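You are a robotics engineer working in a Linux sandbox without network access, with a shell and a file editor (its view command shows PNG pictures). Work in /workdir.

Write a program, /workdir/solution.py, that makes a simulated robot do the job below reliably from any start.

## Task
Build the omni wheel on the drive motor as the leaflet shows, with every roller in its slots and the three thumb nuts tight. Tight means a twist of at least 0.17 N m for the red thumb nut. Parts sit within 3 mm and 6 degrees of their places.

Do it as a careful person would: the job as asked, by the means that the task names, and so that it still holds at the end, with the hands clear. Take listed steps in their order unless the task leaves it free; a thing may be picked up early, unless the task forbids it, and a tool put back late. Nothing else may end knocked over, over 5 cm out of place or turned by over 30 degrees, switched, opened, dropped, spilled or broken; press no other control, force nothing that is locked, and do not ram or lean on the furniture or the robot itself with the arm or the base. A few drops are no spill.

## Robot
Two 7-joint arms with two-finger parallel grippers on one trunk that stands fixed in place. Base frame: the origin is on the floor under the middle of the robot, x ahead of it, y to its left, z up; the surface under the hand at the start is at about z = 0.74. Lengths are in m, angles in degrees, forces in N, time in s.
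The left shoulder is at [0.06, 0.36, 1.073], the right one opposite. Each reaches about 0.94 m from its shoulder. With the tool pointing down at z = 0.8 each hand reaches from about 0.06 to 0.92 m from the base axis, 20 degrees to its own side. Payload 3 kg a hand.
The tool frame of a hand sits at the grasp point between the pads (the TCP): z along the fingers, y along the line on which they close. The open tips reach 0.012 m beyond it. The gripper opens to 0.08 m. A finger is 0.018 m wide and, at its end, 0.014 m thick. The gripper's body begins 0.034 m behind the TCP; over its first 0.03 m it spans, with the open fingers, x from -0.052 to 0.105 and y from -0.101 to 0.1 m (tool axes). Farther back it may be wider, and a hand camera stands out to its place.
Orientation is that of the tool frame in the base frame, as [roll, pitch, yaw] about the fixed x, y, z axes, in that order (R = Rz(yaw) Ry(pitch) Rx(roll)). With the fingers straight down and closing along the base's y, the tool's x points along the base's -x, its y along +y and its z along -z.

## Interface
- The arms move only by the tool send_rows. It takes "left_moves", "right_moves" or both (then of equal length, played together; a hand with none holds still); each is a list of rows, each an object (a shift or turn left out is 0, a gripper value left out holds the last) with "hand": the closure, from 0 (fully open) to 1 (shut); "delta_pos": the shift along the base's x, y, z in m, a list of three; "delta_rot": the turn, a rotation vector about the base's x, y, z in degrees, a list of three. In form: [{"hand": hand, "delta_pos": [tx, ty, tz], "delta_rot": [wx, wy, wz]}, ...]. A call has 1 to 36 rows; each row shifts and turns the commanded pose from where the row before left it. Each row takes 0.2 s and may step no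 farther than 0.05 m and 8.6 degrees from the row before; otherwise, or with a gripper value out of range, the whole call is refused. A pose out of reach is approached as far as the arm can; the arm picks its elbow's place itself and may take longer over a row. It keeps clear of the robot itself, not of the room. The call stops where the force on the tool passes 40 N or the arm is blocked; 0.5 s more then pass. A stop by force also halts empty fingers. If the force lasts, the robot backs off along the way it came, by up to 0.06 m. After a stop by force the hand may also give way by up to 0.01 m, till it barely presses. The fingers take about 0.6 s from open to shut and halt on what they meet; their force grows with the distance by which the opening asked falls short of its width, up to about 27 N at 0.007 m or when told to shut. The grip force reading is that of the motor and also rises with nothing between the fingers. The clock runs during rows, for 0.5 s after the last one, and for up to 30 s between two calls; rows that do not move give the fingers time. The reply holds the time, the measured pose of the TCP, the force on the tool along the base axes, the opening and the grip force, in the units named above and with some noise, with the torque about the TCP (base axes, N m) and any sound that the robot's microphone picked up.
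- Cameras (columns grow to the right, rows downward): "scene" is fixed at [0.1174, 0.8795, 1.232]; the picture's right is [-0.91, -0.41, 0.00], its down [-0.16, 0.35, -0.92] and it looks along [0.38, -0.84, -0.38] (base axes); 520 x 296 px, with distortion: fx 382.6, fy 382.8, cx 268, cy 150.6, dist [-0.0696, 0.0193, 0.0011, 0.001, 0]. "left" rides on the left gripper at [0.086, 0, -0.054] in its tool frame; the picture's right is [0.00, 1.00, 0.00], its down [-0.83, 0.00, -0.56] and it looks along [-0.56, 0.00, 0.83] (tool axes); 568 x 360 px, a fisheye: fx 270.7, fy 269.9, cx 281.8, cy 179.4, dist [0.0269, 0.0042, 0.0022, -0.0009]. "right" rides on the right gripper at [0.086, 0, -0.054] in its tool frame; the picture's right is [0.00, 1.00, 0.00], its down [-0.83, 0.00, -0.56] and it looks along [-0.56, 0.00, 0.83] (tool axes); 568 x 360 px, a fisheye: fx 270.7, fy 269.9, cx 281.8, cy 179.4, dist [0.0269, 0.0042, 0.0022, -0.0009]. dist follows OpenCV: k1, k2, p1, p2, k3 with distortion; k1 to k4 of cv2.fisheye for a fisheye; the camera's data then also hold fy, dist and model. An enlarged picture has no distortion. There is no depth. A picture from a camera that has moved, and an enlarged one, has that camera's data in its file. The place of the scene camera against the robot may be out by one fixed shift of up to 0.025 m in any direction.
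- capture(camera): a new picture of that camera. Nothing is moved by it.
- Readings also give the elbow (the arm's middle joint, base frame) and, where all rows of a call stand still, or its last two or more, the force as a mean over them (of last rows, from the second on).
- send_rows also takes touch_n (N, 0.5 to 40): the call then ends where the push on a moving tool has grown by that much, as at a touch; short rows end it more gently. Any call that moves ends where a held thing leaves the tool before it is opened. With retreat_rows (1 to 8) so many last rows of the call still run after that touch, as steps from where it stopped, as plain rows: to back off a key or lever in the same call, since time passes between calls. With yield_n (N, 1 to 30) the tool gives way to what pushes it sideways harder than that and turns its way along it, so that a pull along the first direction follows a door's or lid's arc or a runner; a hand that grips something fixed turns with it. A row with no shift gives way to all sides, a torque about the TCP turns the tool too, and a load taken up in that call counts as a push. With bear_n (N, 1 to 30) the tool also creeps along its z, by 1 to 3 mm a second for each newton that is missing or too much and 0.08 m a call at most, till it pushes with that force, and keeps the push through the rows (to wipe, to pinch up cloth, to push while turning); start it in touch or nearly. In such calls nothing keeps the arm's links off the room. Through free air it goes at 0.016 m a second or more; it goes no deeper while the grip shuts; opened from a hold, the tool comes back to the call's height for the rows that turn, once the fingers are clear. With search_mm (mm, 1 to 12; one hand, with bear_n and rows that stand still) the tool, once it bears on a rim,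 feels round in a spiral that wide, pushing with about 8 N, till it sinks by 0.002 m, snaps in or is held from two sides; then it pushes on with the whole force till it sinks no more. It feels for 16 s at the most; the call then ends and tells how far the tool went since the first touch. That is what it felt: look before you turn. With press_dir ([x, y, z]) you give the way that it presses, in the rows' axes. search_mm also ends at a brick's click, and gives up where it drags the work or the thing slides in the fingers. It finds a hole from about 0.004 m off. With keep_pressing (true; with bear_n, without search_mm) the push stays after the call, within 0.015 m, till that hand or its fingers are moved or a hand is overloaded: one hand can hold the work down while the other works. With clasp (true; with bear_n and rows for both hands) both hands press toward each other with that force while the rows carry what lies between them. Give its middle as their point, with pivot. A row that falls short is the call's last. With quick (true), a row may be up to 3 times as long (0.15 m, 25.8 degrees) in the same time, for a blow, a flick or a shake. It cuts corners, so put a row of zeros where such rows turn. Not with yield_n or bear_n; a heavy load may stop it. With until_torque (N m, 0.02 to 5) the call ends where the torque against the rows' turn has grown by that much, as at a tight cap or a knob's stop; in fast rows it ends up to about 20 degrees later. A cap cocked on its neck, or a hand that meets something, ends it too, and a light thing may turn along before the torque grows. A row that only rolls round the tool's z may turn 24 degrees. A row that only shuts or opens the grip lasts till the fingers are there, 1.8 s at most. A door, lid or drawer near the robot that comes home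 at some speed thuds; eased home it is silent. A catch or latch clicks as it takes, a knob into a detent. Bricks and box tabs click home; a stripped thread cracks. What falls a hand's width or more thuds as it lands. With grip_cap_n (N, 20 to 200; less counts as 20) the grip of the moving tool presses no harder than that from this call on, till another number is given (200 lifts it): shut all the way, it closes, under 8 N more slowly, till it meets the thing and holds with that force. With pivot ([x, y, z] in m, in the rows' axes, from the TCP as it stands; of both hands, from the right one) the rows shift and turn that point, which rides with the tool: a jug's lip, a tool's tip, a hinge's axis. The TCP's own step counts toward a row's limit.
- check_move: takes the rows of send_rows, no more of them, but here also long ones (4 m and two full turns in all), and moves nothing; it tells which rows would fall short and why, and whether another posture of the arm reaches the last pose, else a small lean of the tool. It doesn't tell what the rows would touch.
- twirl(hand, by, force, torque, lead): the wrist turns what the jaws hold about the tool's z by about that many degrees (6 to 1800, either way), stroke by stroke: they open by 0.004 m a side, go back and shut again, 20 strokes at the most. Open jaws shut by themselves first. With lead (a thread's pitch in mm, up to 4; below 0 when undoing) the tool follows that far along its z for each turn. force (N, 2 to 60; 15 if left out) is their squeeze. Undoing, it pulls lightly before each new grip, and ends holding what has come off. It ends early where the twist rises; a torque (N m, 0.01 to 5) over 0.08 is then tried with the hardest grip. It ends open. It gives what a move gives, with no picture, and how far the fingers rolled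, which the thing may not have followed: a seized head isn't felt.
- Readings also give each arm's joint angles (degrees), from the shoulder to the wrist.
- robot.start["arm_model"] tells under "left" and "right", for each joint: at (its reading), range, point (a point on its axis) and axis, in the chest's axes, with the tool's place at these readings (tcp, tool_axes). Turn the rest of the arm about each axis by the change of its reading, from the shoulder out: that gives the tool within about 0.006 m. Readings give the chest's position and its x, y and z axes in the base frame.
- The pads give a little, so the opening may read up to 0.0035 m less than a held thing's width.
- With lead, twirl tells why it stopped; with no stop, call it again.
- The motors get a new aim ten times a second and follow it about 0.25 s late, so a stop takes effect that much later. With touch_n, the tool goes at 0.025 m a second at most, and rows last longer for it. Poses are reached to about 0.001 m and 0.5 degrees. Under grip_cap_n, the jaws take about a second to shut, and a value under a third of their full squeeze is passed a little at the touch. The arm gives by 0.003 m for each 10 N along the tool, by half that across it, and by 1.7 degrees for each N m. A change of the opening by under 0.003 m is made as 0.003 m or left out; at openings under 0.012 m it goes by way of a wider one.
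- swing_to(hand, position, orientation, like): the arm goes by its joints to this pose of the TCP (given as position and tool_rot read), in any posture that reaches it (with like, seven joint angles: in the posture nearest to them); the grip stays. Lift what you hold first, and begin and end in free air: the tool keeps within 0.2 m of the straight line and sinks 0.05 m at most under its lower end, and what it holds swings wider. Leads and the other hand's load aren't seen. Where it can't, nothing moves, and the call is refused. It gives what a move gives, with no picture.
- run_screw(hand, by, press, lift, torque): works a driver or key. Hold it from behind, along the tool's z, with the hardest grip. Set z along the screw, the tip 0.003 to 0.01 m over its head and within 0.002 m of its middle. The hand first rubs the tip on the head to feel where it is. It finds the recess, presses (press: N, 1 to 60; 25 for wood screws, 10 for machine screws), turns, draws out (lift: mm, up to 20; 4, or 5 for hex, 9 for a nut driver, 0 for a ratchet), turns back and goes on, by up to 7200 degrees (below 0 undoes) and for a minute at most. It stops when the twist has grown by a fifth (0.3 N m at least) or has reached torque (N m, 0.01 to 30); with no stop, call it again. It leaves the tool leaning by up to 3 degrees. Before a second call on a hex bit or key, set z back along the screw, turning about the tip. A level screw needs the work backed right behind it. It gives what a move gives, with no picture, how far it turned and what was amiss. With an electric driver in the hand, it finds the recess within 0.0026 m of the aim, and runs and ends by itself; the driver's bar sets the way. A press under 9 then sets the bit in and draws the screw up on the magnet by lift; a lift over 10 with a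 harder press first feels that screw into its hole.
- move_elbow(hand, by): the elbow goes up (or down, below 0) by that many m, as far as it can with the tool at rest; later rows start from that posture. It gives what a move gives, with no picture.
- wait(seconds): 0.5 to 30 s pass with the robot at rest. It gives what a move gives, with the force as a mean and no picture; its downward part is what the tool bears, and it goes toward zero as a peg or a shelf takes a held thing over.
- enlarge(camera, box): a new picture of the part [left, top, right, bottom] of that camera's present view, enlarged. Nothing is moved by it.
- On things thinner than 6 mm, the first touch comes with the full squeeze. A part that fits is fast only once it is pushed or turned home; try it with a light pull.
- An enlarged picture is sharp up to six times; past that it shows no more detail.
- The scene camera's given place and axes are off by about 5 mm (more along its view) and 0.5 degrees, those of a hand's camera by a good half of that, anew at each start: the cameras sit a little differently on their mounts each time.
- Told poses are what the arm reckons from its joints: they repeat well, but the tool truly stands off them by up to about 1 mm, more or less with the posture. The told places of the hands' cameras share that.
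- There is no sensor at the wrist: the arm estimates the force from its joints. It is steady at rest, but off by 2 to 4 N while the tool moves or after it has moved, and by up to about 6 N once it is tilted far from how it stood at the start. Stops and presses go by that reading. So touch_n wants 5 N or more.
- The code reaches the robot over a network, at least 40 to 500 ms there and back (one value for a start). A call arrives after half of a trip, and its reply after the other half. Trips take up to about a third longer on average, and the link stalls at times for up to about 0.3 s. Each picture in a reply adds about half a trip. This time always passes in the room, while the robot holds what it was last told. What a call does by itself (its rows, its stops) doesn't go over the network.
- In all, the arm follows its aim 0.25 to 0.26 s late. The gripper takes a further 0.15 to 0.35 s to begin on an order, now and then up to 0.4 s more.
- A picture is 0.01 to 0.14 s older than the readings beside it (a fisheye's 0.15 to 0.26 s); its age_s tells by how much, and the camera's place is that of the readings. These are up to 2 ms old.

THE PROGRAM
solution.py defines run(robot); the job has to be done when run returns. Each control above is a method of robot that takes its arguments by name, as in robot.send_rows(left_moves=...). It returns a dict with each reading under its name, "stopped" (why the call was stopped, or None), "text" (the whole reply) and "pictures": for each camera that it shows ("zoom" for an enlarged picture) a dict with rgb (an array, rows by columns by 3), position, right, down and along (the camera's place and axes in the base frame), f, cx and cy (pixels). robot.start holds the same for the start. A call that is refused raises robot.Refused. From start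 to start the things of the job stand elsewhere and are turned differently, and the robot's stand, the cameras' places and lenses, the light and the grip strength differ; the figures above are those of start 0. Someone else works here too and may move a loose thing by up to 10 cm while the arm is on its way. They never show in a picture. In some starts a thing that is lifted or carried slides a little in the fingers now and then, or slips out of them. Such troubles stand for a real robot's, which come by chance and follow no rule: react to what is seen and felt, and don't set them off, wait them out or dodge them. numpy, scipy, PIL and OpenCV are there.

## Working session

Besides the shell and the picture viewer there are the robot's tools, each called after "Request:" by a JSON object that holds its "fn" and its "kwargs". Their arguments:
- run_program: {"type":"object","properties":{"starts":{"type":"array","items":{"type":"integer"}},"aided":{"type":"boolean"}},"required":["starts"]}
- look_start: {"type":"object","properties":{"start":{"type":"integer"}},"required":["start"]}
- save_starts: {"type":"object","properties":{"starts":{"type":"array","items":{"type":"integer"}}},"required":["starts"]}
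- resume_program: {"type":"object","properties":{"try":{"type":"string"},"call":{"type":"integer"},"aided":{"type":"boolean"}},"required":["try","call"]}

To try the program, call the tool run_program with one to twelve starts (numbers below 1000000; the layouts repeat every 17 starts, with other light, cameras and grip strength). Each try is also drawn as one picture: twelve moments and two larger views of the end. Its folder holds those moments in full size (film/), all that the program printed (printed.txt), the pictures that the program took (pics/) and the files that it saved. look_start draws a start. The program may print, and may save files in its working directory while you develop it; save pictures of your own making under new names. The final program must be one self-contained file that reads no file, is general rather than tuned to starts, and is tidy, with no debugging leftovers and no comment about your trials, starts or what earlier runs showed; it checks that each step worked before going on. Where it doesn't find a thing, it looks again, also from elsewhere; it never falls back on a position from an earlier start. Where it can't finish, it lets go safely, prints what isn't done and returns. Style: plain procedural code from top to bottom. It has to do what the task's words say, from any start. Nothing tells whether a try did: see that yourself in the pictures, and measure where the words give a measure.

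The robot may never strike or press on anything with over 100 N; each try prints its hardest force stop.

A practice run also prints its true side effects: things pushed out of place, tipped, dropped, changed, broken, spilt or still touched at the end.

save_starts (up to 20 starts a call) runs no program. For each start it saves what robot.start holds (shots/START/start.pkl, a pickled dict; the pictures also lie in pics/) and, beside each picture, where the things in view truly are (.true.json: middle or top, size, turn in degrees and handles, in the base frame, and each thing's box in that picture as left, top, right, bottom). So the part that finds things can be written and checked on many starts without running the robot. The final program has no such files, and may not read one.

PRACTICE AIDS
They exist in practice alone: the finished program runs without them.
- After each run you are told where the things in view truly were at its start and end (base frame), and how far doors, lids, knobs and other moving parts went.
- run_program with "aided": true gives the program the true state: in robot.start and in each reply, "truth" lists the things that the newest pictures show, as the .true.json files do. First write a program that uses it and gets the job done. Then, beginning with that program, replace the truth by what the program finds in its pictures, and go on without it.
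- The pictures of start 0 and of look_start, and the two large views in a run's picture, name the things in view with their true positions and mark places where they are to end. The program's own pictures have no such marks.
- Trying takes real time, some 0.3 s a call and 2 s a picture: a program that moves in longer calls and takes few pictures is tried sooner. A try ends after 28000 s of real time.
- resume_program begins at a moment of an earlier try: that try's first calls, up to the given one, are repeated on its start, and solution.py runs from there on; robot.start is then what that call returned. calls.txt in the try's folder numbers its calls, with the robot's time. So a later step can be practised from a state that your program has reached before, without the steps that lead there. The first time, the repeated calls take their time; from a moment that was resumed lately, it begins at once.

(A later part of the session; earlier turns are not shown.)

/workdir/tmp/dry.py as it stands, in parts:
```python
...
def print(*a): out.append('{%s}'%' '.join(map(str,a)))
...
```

Request:
{"fn": "run_program", "kwargs": {"starts": [107,108,109,110,111,112,113,114,115,116,117,118], "aided": false}}

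```text
start 107: the program ran to its end; ended at 1511 s after 1173 calls; force stops 0; side effects: none; picture: runs/030_start107/film.png
truly, at the start (base frame, m): drive motor middle [0.421, 0.057, 0.806], turned -88.0 degrees; brass bush middle [0.301, 0.118, 0.762], turned -112.0 degrees; grey star plate middle [0.3, 0.235, 0.746], turned -98.0 degrees; orange star plate middle [0.482, 0.282, 0.754], turned -93.0 degrees; white star plate middle [0.505, 0.477, 0.744], turned -30.0 degrees; clamp ring middle [0.269, 0.017, 0.743], turned -81.0 degrees; blue roller middle [0.266, -0.2, 0.752], turned 140.0 degrees; blue roller middle [0.337, -0.262, 0.752], turned 110.0 degrees; blue roller middle [0.212, -0.125, 0.752], turned -106.0 degrees; blue roller middle [0.564, -0.127, 0.752], turned 87.0 degrees; blue roller middle [0.234, -0.266, 0.752], turned -18.0 degrees; blue roller middle [0.302, -0.328, 0.752], turned 179.0 degrees; blue roller middle [0.287, -0.06, 0.752], turned -130.0 degrees; blue roller middle [0.215, 0.048, 0.752], turned 53.0 degrees; blue roller middle [0.368, -0.145, 0.758], turned -81.0 degrees; blue roller middle [0.34, 0.027, 0.752], turned -107.0 degrees
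truly, at the end (base frame, m): drive motor middle [0.42, 0.057, 0.806], turned -87.0 degrees; brass bush middle [0.42, 0.057, 0.828], turned -134.0 degrees; grey star plate middle [0.42, 0.057, 0.812], turned -87.0 degrees; orange star plate middle [0.42, 0.057, 0.832], turned -147.0 degrees; white star plate middle [0.42, 0.057, 0.849], turned -87.0 degrees; clamp ring middle [0.42, 0.057, 0.857], turned -87.0 degrees; blue roller middle [0.392, 0.002, 0.842], turned 153.0 degrees; blue roller middle [0.364, 0.086, 0.814], turned 63.0 degrees; blue roller middle [0.483, 0.061, 0.842], turned -87.0 degrees; blue roller middle [0.473, 0.092, 0.814], turned 123.0 degrees; blue roller middle [0.449, 0.114, 0.842], turned -27.0 degrees; blue roller middle [0.455, 0.005, 0.842], turned -147.0 degrees; blue roller middle [0.358, 0.054, 0.842], turned -87.0 degrees; blue roller middle [0.417, 0.12, 0.814], turned 3.0 degrees; blue roller middle [0.367, 0.024, 0.814], turned -57.0 degrees; blue roller middle [0.477, 0.029, 0.814], turned -117.0 degrees
Trying again: the grip on the blue roller closed to 0.0 mm
Trying again: the white star plate is not seen in its place
The wheel is built and its three nuts are tight.

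start 108: the program ran to its end; ended at 1468 s after 1145 calls; force stops 0; side effects: none; picture: runs/030_start108/film.png
truly, at the start (base frame, m): drive motor middle [0.537, -0.02, 0.806], turned -80.0 degrees; brass bush middle [0.684, -0.016, 0.762], turned 161.0 degrees; grey star plate middle [0.371, 0.229, 0.746], turned 3.0 degrees; orange star plate middle [0.554, 0.182, 0.754], turned -103.0 degrees; white star plate middle [0.577, 0.414, 0.744], turned -137.0 degrees; clamp ring middle [0.354, -0.059, 0.743], turned -74.0 degrees; blue roller middle [0.312, -0.09, 0.755], turned -135.0 degrees; blue roller middle [0.383, 0.094, 0.752], turned 151.0 degrees; blue roller middle [0.666, -0.268, 0.752], turned 84.0 degrees; blue roller middle [0.396, -0.271, 0.752], turned 104.0 degrees; blue roller middle [0.423, -0.181, 0.752], turned 10.0 degrees; blue roller middle [0.397, -0.388, 0.752], turned 16.0 degrees; blue roller middle [0.304, -0.233, 0.752], turned -80.0 degrees; blue roller middle [0.407, -0.052, 0.754], turned 1.0 degrees; blue roller middle [0.571, -0.233, 0.758], turned 0.0 degrees; blue roller middle [0.353, -0.183, 0.752], turned 100.0 degrees
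truly, at the end (base frame, m): drive motor middle [0.536, -0.019, 0.806], turned -80.0 degrees; brass bush middle [0.536, -0.019, 0.828], turned 168.0 degrees; grey star plate middle [0.536, -0.018, 0.812], turned 40.0 degrees; orange star plate middle [0.536, -0.018, 0.832], turned -140.0 degrees; white star plate middle [0.536, -0.018, 0.849], turned 160.0 degrees; clamp ring middle [0.536, -0.018, 0.857], turned -80.0 degrees; blue roller middle [0.578, -0.066, 0.842], turned -140.0 degrees; blue roller middle [0.488, -0.059, 0.814], turned 130.0 degrees; blue roller middle [0.584, 0.022, 0.814], turned 130.0 degrees; blue roller middle [0.598, -0.006, 0.842], turned 100.0 degrees; blue roller middle [0.547, -0.08, 0.814], turned 10.0 degrees; blue roller middle [0.496, 0.03, 0.842], turned 40.0 degrees; blue roller middle [0.558, 0.041, 0.842], turned -20.0 degrees; blue roller middle [0.515, -0.077, 0.842], turned -20.0 degrees; blue roller middle [0.525, 0.043, 0.814], turned 10.0 degrees; blue roller middle [0.475, -0.029, 0.842], turned 100.0 degrees
Trying again: the right arm was stopped on its way: stopped (right hand): the held thing left the tool; the commanded pose is now the measured one
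Trying again: the grey star plate is not where it was
Trying again: there is no room to grip the blue roller that way
Trying again: the white star plate is not seen in its place
The wheel is built and its three nuts are tight.

start 109: the program ran to its end; ended at 3185 s after 1375 calls; force stops 0; side effects: ow clamp on the floor; picture: runs/030_start109/film.png
truly, at the start (base frame, m): drive motor middle [0.494, -0.029, 0.806], turned 87.0 degrees; brass bush middle [0.338, 0.025, 0.762], turned -147.0 degrees; grey star plate middle [0.387, 0.171, 0.746], turned -121.0 degrees; orange star plate middle [0.579, 0.147, 0.754], turned 178.0 degrees; white star plate middle [0.535, 0.378, 0.744], turned 167.0 degrees; clamp ring middle [0.333, -0.213, 0.743], turned -178.0 degrees; blue roller middle [0.625, -0.04, 0.752], turned -20.0 degrees; blue roller middle [0.443, -0.353, 0.754], turned 164.0 degrees; blue roller middle [0.52, -0.531, 0.752], turned 138.0 degrees; blue roller middle [0.354, -0.348, 0.752], turned 104.0 degrees; blue roller middle [0.65, -0.396, 0.752], turned 64.0 degrees; blue roller middle [0.423, -0.27, 0.752], turned -15.0 degrees; blue roller middle [0.531, -0.278, 0.758], turned -27.0 degrees; blue roller middle [0.33, -0.054, 0.752], turned -101.0 degrees; blue roller middle [0.429, -0.508, 0.752], turned -133.0 degrees; blue roller middle [0.543, -0.189, 0.758], turned -74.0 degrees
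truly, at the end (base frame, m): drive motor middle [0.494, -0.029, 0.806], turned 87.0 degrees; brass bush middle [0.493, -0.029, 0.828], turned 177.0 degrees; grey star plate middle [0.493, -0.03, 0.812], turned -92.0 degrees; orange star plate middle [0.494, -0.029, 0.832], turned 148.0 degrees; white star plate middle [0.494, -0.029, 0.85], turned 148.0 degrees; clamp ring middle [0.117, -0.256, 0.004], turned 71.0 degrees; blue roller middle [0.557, -0.031, 0.842], turned -92.0 degrees; blue roller middle [0.461, -0.083, 0.842], turned 148.0 degrees; blue roller middle [0.496, 0.033, 0.814], turned 178.0 degrees; blue roller middle [0.527, 0.024, 0.842], turned 148.0 degrees; blue roller middle [0.437, -0.059, 0.814], turned 118.0 degrees; blue roller middle [0.465, 0.026, 0.842], turned 28.0 degrees; blue roller middle [0.491, -0.093, 0.814], turned -2.0 degrees; blue roller middle [0.547, -0.062, 0.814], turned -122.0 degrees; blue roller middle [0.44, 0.004, 0.814], turned -122.0 degrees; blue roller middle [0.431, -0.027, 0.842], turned -92.0 degrees
Trying again: the fingers met something over the blue roller
Trying again: the fingers met something over the blue roller
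Trying again: the fingers met something over the blue roller
Trying again: the fingers met something over the blue roller
Trying again: the grip on the clamp ring closed to 0.0 mm
Trying again: the grip on the clamp ring closed to 0.0 mm
Trying again: a clamp ring is missing
Trying again: a clamp ring is missing
Trying again: a clamp ring is missing
Trying again: a clamp ring is missing
Trying again: a clamp ring is missing
Trying again: a clamp ring is missing
Trying again: a clamp ring is missing
Not done: clamp ring, red thumb nut, red thumb nut, red thumb nut

start 110: the program ran to its end; ended at 814 s after 489 calls; force stops 0; side effects: none; picture: runs/030_start110/film.png
truly, at the start (base frame, m): drive motor middle [0.415, 0.115, 0.806], turned -94.0 degrees; brass bush middle [0.241, 0.149, 0.762], turned -108.0 degrees; grey star plate middle [0.302, 0.296, 0.746], turned -93.0 degrees; orange star plate middle [0.486, 0.315, 0.754], turned -86.0 degrees; white star plate middle [0.548, 0.524, 0.744], turned -30.0 degrees; clamp ring middle [0.244, 0.032, 0.743], turned -178.0 degrees; blue roller middle [0.306, -0.147, 0.752], turned 3.0 degrees; blue roller middle [0.318, -0.325, 0.752], turned 119.0 degrees; blue roller middle [0.308, -0.256, 0.752], turned 169.0 degrees; blue roller middle [0.278, -0.051, 0.752], turned -94.0 degrees; blue roller middle [0.425, -0.237, 0.758], turned 125.0 degrees; blue roller middle [0.647, -0.271, 0.752], turned -100.0 degrees; blue roller middle [0.53, 0.054, 0.752], turned -5.0 degrees; blue roller middle [0.228, -0.143, 0.752], turned 5.0 degrees; blue roller middle [0.507, -0.083, 0.758], turned 151.0 degrees; blue roller middle [0.335, 0.007, 0.752], turned 9.0 degrees
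truly, at the end (base frame, m): drive motor middle [0.416, 0.115, 0.806], turned -94.0 degrees; brass bush middle [0.416, 0.115, 0.828], turned -135.0 degrees; grey star plate middle [0.416, 0.115, 0.812], turned -152.0 degrees; orange star plate middle [0.416, 0.115, 0.832], turned -92.0 degrees; white star plate middle [0.548, 0.524, 0.744], turned -30.0 degrees; clamp ring middle [0.244, 0.032, 0.743], turned -178.0 degrees; blue roller middle [0.362, 0.149, 0.814], turned 58.0 degrees; blue roller middle [0.445, 0.06, 0.842], turned -153.0 degrees; blue roller middle [0.382, 0.062, 0.842], turned 148.0 degrees; blue roller middle [0.418, 0.178, 0.814], turned -2.0 degrees; blue roller middle [0.36, 0.086, 0.814], turned 118.0 degrees; blue roller middle [0.647, -0.271, 0.752], turned -100.0 degrees; blue roller middle [0.53, 0.054, 0.752], turned -5.0 degrees; blue roller middle [0.449, 0.168, 0.842], turned -33.0 degrees; blue roller middle [0.413, 0.052, 0.814], turned 178.0 degrees; blue roller middle [0.469, 0.082, 0.814], turned 58.0 degrees
t was
Trying again: the left arm has no clear way
Trying again: the right arm has no clear way
Trying again: the right arm has no clear way
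Trying again: the right arm has no clear way
Trying again: the right arm has no clear way
Trying again: the right arm has no clear way
Trying again: the right arm has no clear way
Trying again: the right arm has no clear way
Trying again: the right arm has no clear way
Trying again: the right arm has no clear way
Trying again: the right arm has no clear way
Trying again: the right arm has no clear way
Trying again: the right arm has no clear way
Trying again: the right arm has no clear way
Trying again: the right arm has no clear way
Trying again: the right arm has no clear way
Trying again: the right arm has no clear way
Trying again: the right arm has no clear way
Trying again: the right arm has no clear way
Trying again: the right arm has no clear way
Trying again: the right arm has no clear way
Trying again: the right arm has no clear way
Trying again: the right arm has no clear way
Trying again: the right arm has no clear way
Trying again: the right arm has no clear way
Trying again: the right arm has no clear way
Trying again: the right arm has no clear way
Trying again: the right arm has no clear way
Trying again: the right arm has no clear way
Trying again: the right arm has no clear way
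Trying again: the right arm has no clear way
Trying again: the right arm has no clear way
Trying again: the right arm has no clear way
Trying again: the right arm has no clear way
Trying again: the right arm has no clear way
Trying again: the right arm has no clear way
Trying again: the right arm has no clear way
Trying again: the right arm has no clear way
Trying again: the right arm has no clear way
Trying again: the right arm has no clear way
Trying again: the right arm has no clear way
Trying again: the right arm has no clear way
Trying again: the right arm has no clear way
Trying again: the right arm has no clear way
Trying again: the right arm has no clear way
Trying again: the right arm has no clear way
Trying again: the right arm has no clear way
Trying again: the right arm has no clear way
Trying again: the right arm has no clear way
Trying again: the right arm has no clear way
Trying again: the right arm has no clear way
Trying again: the right arm has no clear way
Trying again: the right arm has no clear way
Not done: blue roller, blue roller, white star plate, clamp ring, red thumb nut, red thumb nut, red thumb nut

start 111: the program ran to its end; ended at 1760 s after 1156 calls; force stops 0; side effects: none; picture: runs/030_start111/film.png
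truly, at the start (base frame, m): drive motor middle [0.549, 0.058, 0.806], turned -77.0 degrees; brass bush middle [0.392, 0.097, 0.762], turned 75.0 degrees; grey star plate middle [0.339, 0.227, 0.746], turned -86.0 degrees; orange star plate middle [0.534, 0.296, 0.754], turned -93.0 degrees; white star plate middle [0.346, 0.436, 0.744], turned 17.0 degrees; clamp ring middle [0.305, 0.009, 0.743], turned -76.0 degrees; blue roller middle [0.639, -0.396, 0.752], turned -34.0 degrees; blue roller middle [0.418, -0.02, 0.752], turned 30.0 degrees; blue roller middle [0.542, -0.226, 0.758], turned 102.0 degrees; blue roller middle [0.291, -0.058, 0.752], turned 22.0 degrees; blue roller middle [0.279, -0.098, 0.752], turned -79.0 degrees; blue roller middle [0.423, -0.297, 0.758], turned -73.0 degrees; blue roller middle [0.355, -0.082, 0.752], turned -152.0 degrees; blue roller middle [0.62, -0.264, 0.752], turned 151.0 degrees; blue roller middle [0.382, 0.017, 0.752], turned 99.0 degrees; blue roller middle [0.552, -0.024, 0.752], turned -5.0 degrees
truly, at the end (base frame, m): drive motor middle [0.549, 0.059, 0.806], turned -80.0 degrees; brass bush middle [0.549, 0.059, 0.828], turned 55.0 degrees; grey star plate middle [0.549, 0.058, 0.812], turned -80.0 degrees; orange star plate middle [0.549, 0.058, 0.832], turned -80.0 degrees; white star plate middle [0.549, 0.058, 0.849], turned -20.0 degrees; clamp ring middle [0.549, 0.058, 0.857], turned -80.0 degrees; blue roller middle [0.56, -0.003, 0.814], turned 10.0 degrees; blue roller middle [0.49, 0.079, 0.814], turned 70.0 degrees; blue roller middle [0.596, 0.099, 0.814], turned 130.0 degrees; blue roller middle [0.57, 0.117, 0.842], turned -20.0 degrees; blue roller middle [0.487, 0.047, 0.842], turned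 -80.0 degrees; blue roller middle [0.611, 0.07, 0.842], turned -80.0 degrees; blue roller middle [0.509, 0.106, 0.842], turned -140.0 degrees; blue roller middle [0.501, 0.017, 0.814], turned 130.0 degrees; blue roller middle [0.528, -0.001, 0.842], turned -20.0 degrees; blue roller middle [0.608, 0.037, 0.814], turned -110.0 degrees
The wheel is built and its three nuts are tight.

start 112: the program ran to its end; ended at 1600 s after 1066 calls; force stops 0; side effects: none; picture: runs/030_start112/film.png
truly, at the start (base frame, m): drive motor middle [0.509, 0.04, 0.806], turned 62.0 degrees; brass bush middle [0.393, 0.119, 0.762], turned 88.0 degrees; grey star plate middle [0.315, 0.26, 0.746], turned -138.0 degrees; orange star plate middle [0.517, 0.236, 0.754], turned -98.0 degrees; white star plate middle [0.525, 0.532, 0.744], turned -114.0 degrees; clamp ring middle [0.326, -0.002, 0.743], turned -78.0 degrees; blue roller middle [0.271, 0.09, 0.752], turned 157.0 degrees; blue roller middle [0.307, -0.312, 0.752], turned -104.0 degrees; blue roller middle [0.596, -0.27, 0.752], turned -113.0 degrees; blue roller middle [0.326, -0.005, 0.755], turned -63.0 degrees; blue roller middle [0.287, -0.099, 0.752], turned -19.0 degrees; blue roller middle [0.331, -0.384, 0.752], turned -174.0 degrees; blue roller middle [0.487, -0.317, 0.758], turned -68.0 degrees; blue roller middle [0.339, -0.31, 0.752], turned 97.0 degrees; blue roller middle [0.301, -0.165, 0.752], turned 140.0 degrees; blue roller middle [0.601, -0.105, 0.752], turned 99.0 degrees
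truly, at the end (base frame, m): drive motor middle [0.51, 0.039, 0.806], turned 63.0 degrees; brass bush middle [0.51, 0.038, 0.828], turned 95.0 degrees; grey star plate middle [0.511, 0.039, 0.812], turned -177.0 degrees; orange star plate middle [0.51, 0.038, 0.832], turned -117.0 degrees; white star plate middle [0.51, 0.038, 0.849], turned -177.0 degrees; clamp ring middle [0.511, 0.038, 0.857], turned -57.0 degrees; blue roller middle [0.514, -0.025, 0.842], turned -177.0 degrees; blue roller middle [0.507, 0.101, 0.842], turned 3.0 degrees; blue roller middle [0.573, 0.041, 0.814], turned -87.0 degrees; blue roller middle [0.545, -0.014, 0.814], turned -147.0 degrees; blue roller middle [0.476, 0.091, 0.814], turned 33.0 degrees; blue roller middle [0.454, 0.066, 0.842], turned -117.0 degrees; blue roller middle [0.54, 0.094, 0.814], turned -27.0 degrees; blue roller middle [0.563, 0.072, 0.842], turned 123.0 degrees; blue roller middle [0.458, 0.003, 0.842], turned 123.0 degrees; blue roller middle [0.448, 0.035, 0.814], turned 93.0 degrees
Trying again: the blue roller is not seen in its place
Trying again: the grip on the blue roller closed to 0.0 mm
The wheel is built and its three nuts are tight.

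start 113: the program ran to its end; ended at 1746 s after 1105 calls; force stops 0; side effects: none; picture: runs/030_start113/film.png
truly, at the start (base frame, m): drive motor middle [0.592, 0.028, 0.806], turned 91.0 degrees; brass bush middle [0.333, 0.4, 0.762], turned -146.0 degrees; grey star plate middle [0.411, 0.227, 0.746], turned -94.0 degrees; orange star plate middle [0.596, 0.217, 0.754], turned -103.0 degrees; white star plate middle [0.584, 0.401, 0.744], turned -91.0 degrees; clamp ring middle [0.373, -0.054, 0.743], turned 54.0 degrees; blue roller middle [0.42, -0.413, 0.752], turned -168.0 degrees; blue roller middle [0.403, 0.048, 0.752], turned -72.0 degrees; blue roller middle [0.408, -0.261, 0.752], turned -92.0 degrees; blue roller middle [0.467, -0.087, 0.752], turned 55.0 degrees; blue roller middle [0.602, -0.33, 0.758], turned -121.0 degrees; blue roller middle [0.583, -0.47, 0.752], turned -125.0 degrees; blue roller middle [0.635, -0.125, 0.752], turned 79.0 degrees; blue roller middle [0.536, -0.079, 0.752], turned 3.0 degrees; blue roller middle [0.478, -0.005, 0.752], turned 72.0 degrees; blue roller middle [0.67, -0.371, 0.752], turned -81.0 degrees
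truly, at the end (base frame, m): drive motor middle [0.591, 0.027, 0.806], turned 87.0 degrees; brass bush middle [0.59, 0.027, 0.828], turned -174.0 degrees; grey star plate middle [0.591, 0.027, 0.812], turned -92.0 degrees; orange star plate middle [0.59, 0.026, 0.832], turned -93.0 degrees; white star plate middle [0.59, 0.026, 0.849], turned -153.0 degrees; clamp ring middle [0.59, 0.026, 0.857], turned 87.0 degrees; blue roller middle [0.528, 0.029, 0.842], turned -92.0 degrees; blue roller middle [0.646, 0.056, 0.814], turned -62.0 degrees; blue roller middle [0.62, -0.029, 0.842], turned -152.0 degrees; blue roller middle [0.624, 0.08, 0.842], turned 147.0 degrees; blue roller middle [0.593, 0.09, 0.814], turned -2.0 degrees; blue roller middle [0.644, -0.007, 0.814], turned -122.0 degrees; blue roller middle [0.653, 0.024, 0.842], turned 88.0 degrees; blue roller middle [0.588, -0.036, 0.814], turned -2.0 degrees; blue roller middle [0.538, 0.06, 0.814], turned 58.0 degrees; blue roller middle [0.536, -0.003, 0.814], turned -62.0 degrees
The wheel is built and its three nuts are tight.

start 114: the program ran to its end; ended at 1390 s after 1072 calls; force stops 0; side effects: none; picture: runs/030_start114/film.png
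truly, at the start (base frame, m): drive motor middle [0.419, 0.102, 0.806], turned -89.0 degrees; brass bush middle [0.527, 0.167, 0.762], turned -37.0 degrees; grey star plate middle [0.298, 0.317, 0.746], turned -91.0 degrees; orange star plate middle [0.516, 0.299, 0.754], turned -175.0 degrees; white star plate middle [0.346, 0.513, 0.744], turned 35.0 degrees; clamp ring middle [0.27, 0.162, 0.743], turned -107.0 degrees; blue roller middle [0.398, -0.407, 0.752], turned 164.0 degrees; blue roller middle [0.302, 0.014, 0.752], turned 55.0 degrees; blue roller middle [0.344, 0.013, 0.752], turned -121.0 degrees; blue roller middle [0.572, -0.068, 0.752], turned 72.0 degrees; blue roller middle [0.256, -0.255, 0.752], turned -36.0 degrees; blue roller middle [0.657, -0.191, 0.752], turned -62.0 degrees; blue roller middle [0.224, -0.101, 0.752], turned -99.0 degrees; blue roller middle [0.253, 0.19, 0.759], turned 36.0 degrees; blue roller middle [0.422, -0.265, 0.758], turned 120.0 degrees; blue roller middle [0.501, -0.198, 0.758], turned -178.0 degrees
truly, at the end (base frame, m): drive motor middle [0.419, 0.103, 0.806], turned -89.0 degrees; brass bush middle [0.419, 0.103, 0.828], turned -12.0 degrees; grey star plate middle [0.419, 0.103, 0.812], turned -89.0 degrees; orange star plate middle [0.419, 0.102, 0.832], turned -149.0 degrees; white star plate middle [0.419, 0.102, 0.849], turned -29.0 degrees; clamp ring middle [0.419, 0.102, 0.857], turned -89.0 degrees; blue roller middle [0.481, 0.103, 0.842], turned -89.0 degrees; blue roller middle [0.386, 0.156, 0.842], turned 31.0 degrees; blue roller middle [0.365, 0.07, 0.814], turned -59.0 degrees; blue roller middle [0.474, 0.072, 0.814], turned 61.0 degrees; blue roller middle [0.449, 0.157, 0.842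], turned -29.0 degrees; blue roller middle [0.42, 0.04, 0.814], turned 1.0 degrees; blue roller middle [0.388, 0.047, 0.842], turned -29.0 degrees; blue roller middle [0.356, 0.101, 0.842], turned 91.0 degrees; blue roller middle [0.364, 0.133, 0.814], turned 61.0 degrees; blue roller middle [0.418, 0.165, 0.814], turned -179.0 degrees
Trying again: the white star plate is not seen in its place
The wheel is built and its three nuts are tight.

start 115: the program ran to its end; ended at 1709 s after 1156 calls; force stops 0; side effects: none; picture: runs/030_start115/film.png
truly, at the start (base frame, m): drive motor middle [0.43, 0.163, 0.806], turned -88.0 degrees; brass bush middle [0.218, 0.452, 0.762], turned 40.0 degrees; grey star plate middle [0.28, 0.325, 0.746], turned 85.0 degrees; orange star plate middle [0.482, 0.396, 0.754], turned -114.0 degrees; white star plate middle [0.368, 0.621, 0.744], turned -173.0 degrees; clamp ring middle [0.27, 0.12, 0.743], turned -78.0 degrees; blue roller middle [0.264, 0.205, 0.752], turned -23.0 degrees; blue roller middle [0.504, 0.009, 0.758], turned 177.0 degrees; blue roller middle [0.237, 0.114, 0.759], turned 132.0 degrees; blue roller middle [0.303, 0.013, 0.752], turned 101.0 degrees; blue roller middle [0.217, -0.03, 0.752], turned -95.0 degrees; blue roller middle [0.403, 0.034, 0.758], turned 3.0 degrees; blue roller middle [0.267, -0.107, 0.752], turned 161.0 degrees; blue roller middle [0.244, -0.21, 0.752], turned 85.0 degrees; blue roller middle [0.544, -0.043, 0.752], turned -7.0 degrees; blue roller middle [0.431, -0.123, 0.758], turned 109.0 degrees
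truly, at the end (base frame, m): drive motor middle [0.43, 0.166, 0.806], turned -86.0 degrees; brass bush middle [0.43, 0.167, 0.828], turned -18.0 degrees; grey star plate middle [0.431, 0.167, 0.812], turned 94.0 degrees; orange star plate middle [0.43, 0.166, 0.832], turned -146.0 degrees; white star plate middle [0.43, 0.166, 0.849], turned 94.0 degrees; clamp ring middle [0.43, 0.166, 0.857], turned -86.0 degrees; blue roller middle [0.374, 0.195, 0.814], turned 64.0 degrees; blue roller middle [0.487, 0.14, 0.814], turned -116.0 degrees; blue roller middle [0.395, 0.219, 0.842], turned 34.0 degrees; blue roller middle [0.427, 0.23, 0.814], turned 4.0 degrees; blue roller middle [0.458, 0.223, 0.842], turned -26.0 degrees; blue roller middle [0.435, 0.104, 0.814], turned 4.0 degrees; blue roller middle [0.466, 0.115, 0.842], turned -146.0 degrees; blue roller middle [0.368, 0.163, 0.842], turned 94.0 degrees; blue roller middle [0.402, 0.11, 0.842], turned -26.0 degrees; blue roller middle [0.378, 0.132, 0.814], turned 124.0 degrees
Trying again: the blue roller slipped out of the fingers
Trying again: the white star plate is not seen in its place
The wheel is built and its three nuts are tight.

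start 116: the program ran to its end; ended at 2385 s after 1473 calls; force stops 0; side effects: ow roller5 on the floor; picture: runs/030_start116/film.png
truly, at the start (base frame, m): drive motor middle [0.468, 0.076, 0.806], turned -7.0 degrees; brass bush middle [0.317, -0.088, 0.762], turned -131.0 degrees; grey star plate middle [0.339, 0.25, 0.746], turned -78.0 degrees; orange star plate middle [0.546, 0.26, 0.754], turned -9.0 degrees; white star plate middle [0.403, 0.446, 0.744], turned -94.0 degrees; clamp ring middle [0.305, 0.077, 0.743], turned -90.0 degrees; blue roller middle [0.421, -0.255, 0.758], turned -137.0 degrees; blue roller middle [0.293, -0.306, 0.752], turned 67.0 degrees; blue roller middle [0.363, -0.416, 0.752], turned 59.0 degrees; blue roller middle [0.678, -0.401, 0.752], turned -69.0 degrees; blue roller middle [0.271, -0.183, 0.752], turned 99.0 degrees; blue roller middle [0.521, -0.443, 0.752], turned -13.0 degrees; blue roller middle [0.676, -0.215, 0.752], turned -57.0 degrees; blue roller middle [0.62, 0.061, 0.752], turned 41.0 degrees; blue roller middle [0.429, -0.16, 0.758], turned 103.0 degrees; blue roller middle [0.304, 0.072, 0.755], turned -141.0 degrees
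truly, at the end (base frame, m): drive motor middle [0.468, 0.076, 0.806], turned -7.0 degrees; brass bush middle [0.468, 0.076, 0.828], turned -124.0 degrees; grey star plate middle [0.469, 0.077, 0.812], turned -127.0 degrees; orange star plate middle [0.469, 0.077, 0.832], turned -7.0 degrees; white star plate middle [0.403, 0.446, 0.744], turned -94.0 degrees; clamp ring middle [0.304, 0.074, 0.743], turned -90.0 degrees; blue roller middle [0.526, 0.102, 0.842], turned -67.0 degrees; blue roller middle [0.477, 0.139, 0.842], turned -7.0 degrees; blue roller middle [0.411, 0.053, 0.842], turned 113.0 degrees; blue roller middle [0.494, 0.019, 0.814], turned 23.0 degrees; blue roller middle [0.444, 0.134, 0.814], turned 23.0 degrees; blue roller middle [0.506, 0.127, 0.814], turned -37.0 degrees; blue roller middle [0.531, 0.07, 0.814], turned 84.0 degrees; blue roller middle [0.407, 0.084, 0.814], turned 83.0 degrees; blue roller middle [0.519, 0.04, 0.842], turned -127.0 degrees; blue roller middle [0.461, 0.014, 0.842], turned 173.0 degrees
Trying again: the blue roller is not where it was
Trying again: the grip on the blue roller closed to 0.0 mm
Trying again: the grip on the blue roller closed to 0.0 mm
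Trying again: the grip on the blue roller closed to 0.0 mm
Trying again: the grip on the blue roller closed to 0.0 mm
Trying again: the grip on the blue roller closed to 0.0 mm
Trying again: a blue roller is missing
Trying again: a blue roller is missing
Trying again: a blue roller is missing
Trying again: a blue roller is missing
Trying again: a blue roller is missing
Trying again: a blue roller is missing
Trying again: a blue roller is missing
Not done: blue roller, white star plate, clamp ring, red thumb nut, red thumb nut, red thumb nut

start 117: the program ran to its end; ended at 1589 s after 1135 calls; force stops 0; side effects: none; picture: runs/030_start117/film.png
truly, at the start (base frame, m): drive motor middle [0.461, 0.073, 0.806], turned -88.0 degrees; brass bush middle [0.357, -0.135, 0.762], turned 36.0 degrees; grey star plate middle [0.36, 0.249, 0.746], turned -70.0 degrees; orange star plate middle [0.558, 0.268, 0.754], turned -95.0 degrees; white star plate middle [0.371, 0.487, 0.744], turned 123.0 degrees; clamp ring middle [0.315, 0.015, 0.743], turned -80.0 degrees; blue roller middle [0.25, 0.019, 0.752], turned -81.0 degrees; blue roller middle [0.645, -0.124, 0.752], turned -164.0 degrees; blue roller middle [0.35, -0.343, 0.752], turned -141.0 degrees; blue roller middle [0.438, -0.341, 0.758], turned -30.0 degrees; blue roller middle [0.292, -0.065, 0.752], turned 39.0 degrees; blue roller middle [0.684, -0.189, 0.752], turned -9.0 degrees; blue roller middle [0.427, -0.102, 0.758], turned 93.0 degrees; blue roller middle [0.597, 0.088, 0.752], turned -32.0 degrees; blue roller middle [0.312, -0.263, 0.752], turned -126.0 degrees; blue roller middle [0.578, 0.026, 0.752], turned 178.0 degrees
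truly, at the end (base frame, m): drive motor middle [0.461, 0.076, 0.806], turned -91.0 degrees; brass bush middle [0.462, 0.077, 0.828], turned 37.0 degrees; grey star plate middle [0.461, 0.077, 0.812], turned -91.0 degrees; orange star plate middle [0.462, 0.077, 0.832], turned -151.0 degrees; white star plate middle [0.462, 0.077, 0.849], turned 89.0 degrees; clamp ring middle [0.462, 0.077, 0.857], turned -91.0 degrees; blue roller middle [0.399, 0.077, 0.842], turned -91.0 degrees; blue roller middle [0.461, 0.015, 0.814], turned 179.0 degrees; blue roller middle [0.524, 0.076, 0.842], turned -91.0 degrees; blue roller middle [0.492, 0.022, 0.842], turned 29.0 degrees; blue roller middle [0.407, 0.109, 0.814], turned 59.0 degrees; blue roller middle [0.407, 0.046, 0.814], turned -61.0 degrees; blue roller middle [0.43, 0.023, 0.842], turned -31.0 degrees; blue roller middle [0.431, 0.131, 0.842], turned -151.0 degrees; blue roller middle [0.493, 0.131, 0.842], turned -31.0 degrees; blue roller middle [0.515, 0.045, 0.814], turned 59.0 degrees
Trying again: the grip on the blue roller closed to 0.0 mm
Trying again: the blue roller is not seen in its place
Trying again: the white star plate is not seen in its place
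The wheel is built and its three nuts are tight.

start 118: the program ran to its end; ended at 1498 s after 1064 calls; force stops 0; side effects: none; picture: runs/030_start118/film.png
truly, at the start (base frame, m): drive motor middle [0.52, -0.006, 0.806], turned -97.0 degrees; brass bush middle [0.368, 0.055, 0.762], turned 17.0 degrees; grey star plate middle [0.396, 0.207, 0.746], turned -86.0 degrees; orange star plate middle [0.575, 0.205, 0.754], turned -86.0 degrees; white star plate middle [0.569, 0.416, 0.744], turned -167.0 degrees; clamp ring middle [0.356, -0.033, 0.743], turned -82.0 degrees; blue roller middle [0.406, -0.122, 0.752], turned -172.0 degrees; blue roller middle [0.552, -0.212, 0.758], turned -92.0 degrees; blue roller middle [0.639, -0.051, 0.752], turned 86.0 degrees; blue roller middle [0.429, -0.437, 0.752], turned -31.0 degrees; blue roller middle [0.708, -0.281, 0.752], turned -144.0 degrees; blue roller middle [0.685, -0.387, 0.752], turned 39.0 degrees; blue roller middle [0.571, -0.143, 0.758], turned 0.0 degrees; blue roller middle [0.646, -0.198, 0.752], turned -178.0 degrees; blue roller middle [0.339, -0.174, 0.752], turned 75.0 degrees; blue roller middle [0.408, -0.221, 0.752], turned 141.0 degrees
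truly, at the end (base frame, m): drive motor middle [0.52, -0.007, 0.806], turned -99.0 degrees; brass bush middle [0.52, -0.007, 0.828], turned -14.0 degrees; grey star plate middle [0.52, -0.007, 0.812], turned -99.0 degrees; orange star plate middle [0.52, -0.007, 0.832], turned -39.0 degrees; white star plate middle [0.52, -0.007, 0.849], turned 141.0 degrees; clamp ring middle [0.52, -0.007, 0.857], turned -39.0 degrees; blue roller middle [0.529, 0.055, 0.814], turned 171.0 degrees; blue roller middle [0.461, -0.03, 0.814], turned -69.0 degrees; blue roller middle [0.578, 0.016, 0.814], turned 111.0 degrees; blue roller middle [0.497, 0.052, 0.842], turned 21.0 degrees; blue roller middle [0.582, -0.016, 0.842], turned -99.0 degrees; blue roller middle [0.458, 0.002, 0.842], turned 81.0 degrees; blue roller middle [0.51, -0.069, 0.814], turned -9.0 degrees; blue roller middle [0.543, -0.065, 0.842], turned -159.0 degrees; blue roller middle [0.559, 0.042, 0.842], turned 141.0 degrees; blue roller middle [0.481, -0.056, 0.842], turned 141.0 degrees
Trying again: the white star plate is not seen in its place
The wheel is built and its three nuts are tight.
```

```bash
cd /workdir; ls runs/030_start116 runs/030_start116/film; ls runs/030_start116/pics | head -5; ls runs/030_start116/pics | wc -l; head -30 runs/030_start116/calls.txt; head -12 runs/030_start110/printed.txt; grep -c "closed to 0.0" runs/0[12]*/log.txt | grep -v ":0"; cat runs/030_start116/pics/$(ls runs/030_start116/pics | grep json | sed -n 20p)
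```

```text
runs/030_start116:
calls.txt
film
film.png
pics
printed.txt
solution.py

runs/030_start116/film:
00_0s.png
01_50s.png
02_119s.png
03_237s.png
04_368s.png
05_564s.png
06_790s.png
07_978s.png
08_1204s.png
09_1652s.png
10_2031s.png
11_2385s.png
000_left.json
000_left.png
000_right.json
000_right.png
000_scene.json
596
1 1.4 s send_rows
2 3.9 s swing_to
3 6.3 s swing_to
4 7.1 s send_rows
5 8.2 s wait
6 8.3 s enlarge
7 13.3 s swing_to
8 14.4 s wait
9 14.5 s enlarge
10 17.2 s swing_to
11 18.4 s wait
12 18.4 s enlarge
13 21.4 s swing_to
14 22.6 s wait
15 22.6 s enlarge
16 25.2 s swing_to
17 26.4 s wait
18 26.5 s enlarge
19 30.1 s swing_to
20 32.5 s swing_to
21 34.1 s swing_to
22 35.7 s swing_to
23 37.8 s swing_to
24 40.0 s swing_to
25 41.1 s wait
26 41.2 s enlarge
27 44.6 s swing_to
28 45.8 s wait
29 45.9 s enlarge
30 48.9 s swing_to
Trying again: the grey star plate is not where it was
Trying again: the left arm has no clear way
Trying again: the right arm has no clear way
Trying again: the right arm has no clear way
Trying again: the right arm has no clear way
Trying again: the right arm has no clear way
Trying again: the right arm has no clear way
Trying again: the right arm has no clear way
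Trying again: the right arm has no clear way
Trying again: the right arm has no clear way
Trying again: the right arm has no clear way
Trying again: the right arm has no clear way
runs/020_start32/log.txt:1
runs/026_start14/log.txt:1
runs/027_start13/log.txt:2
{"position": [0.4248, 0.0149, 1.0354], "right": [-0.7942, 0.6076, 0.0099], "down": [0.5485, 0.7097, 0.4423], "along": [0.2617, 0.3566, -0.8968], "f": 1550.1, "cx": 318.5, "cy": 430.5, "age_s": 0.177}
```

View /workdir/runs/030_start116/film.png

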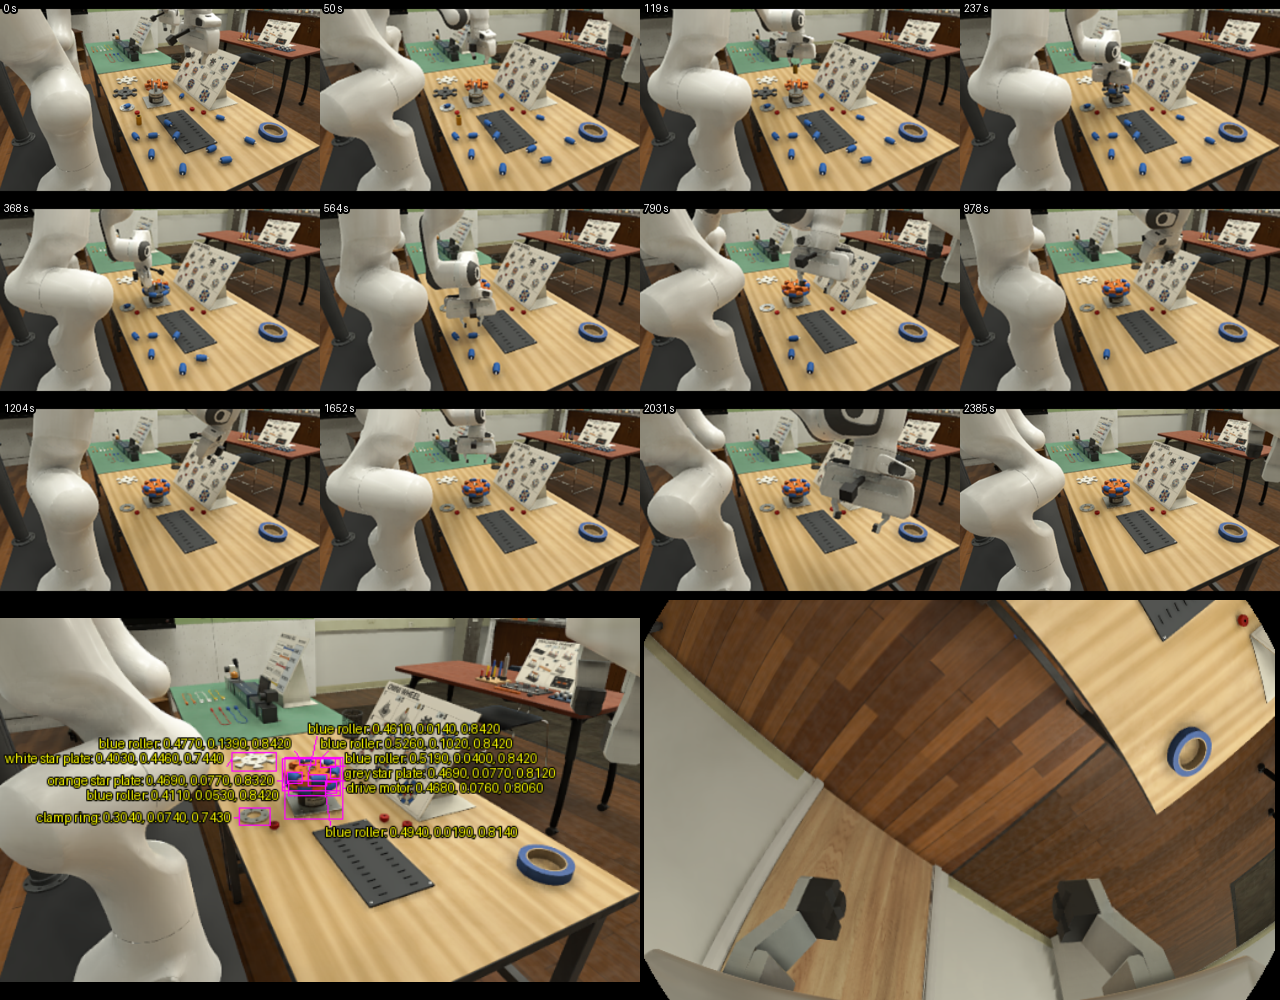

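```bash
cd /workdir && cat > tmp/pc.py <<'E'
# pc.py run t0 t1 size cols : contact sheet of the program's pictures between two robot times
import sys,glob,json,cv2,numpy as np
run,t0,t1,size,cols=sys.argv[1],float(sys.argv[2]),float(sys.argv[3]),int(sys.argv[4]),int(sys.argv[5])
calls=[l.split() for l in open(f'/workdir/runs/{run}/calls.txt') if l[0].isdigit()]
enl=[(int(c[0]),float(c[1])) for c in calls if c[3]=='enlarge']
pics=sorted([f for f in glob.glob(f'/workdir/runs/{run}/pics/*zoom*.png')],key=lambda f:int(f.split('/')[-1].split('_')[0]))
print(len(enl),len(pics))
ims=[]
for (c,t),f in zip(enl,pics):
    if t0<=t<=t1:
        im=cv2.resize(cv2.imread(f),(size,size),interpolation=cv2.INTER_AREA); j=json.load(open(f[:-3]+'json'))
        cv2.putText(im,f'c{c} {t:.0f}s {f.split("/")[-1][:4]}',(3,13),0,0.45,(0,255,255),1); cv2.putText(im,str([round(1000*x) for x in j['position']]),(3,size-5),0,0.42,(0,255,255),1); ims.append(im)
while len(ims)%cols: ims.append(np.zeros_like(ims[0]))
cv2.imwrite('/workdir/tmp/m1.png',np.vstack([np.hstack(ims[i:i+cols]) for i in range(0,len(ims),cols)]))
E
ls runs/030_start116/pics | sed -n '5,14p'; python3 tmp/pc.py 030_start116 770 1130 240 8
```

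```text
000_scene.json
000_scene.png
007_zoom.json
007_zoom.png
011_zoom.json
011_zoom.png
015_zoom.json
015_zoom.png
018_zoom.json
018_zoom.png
295 295
```

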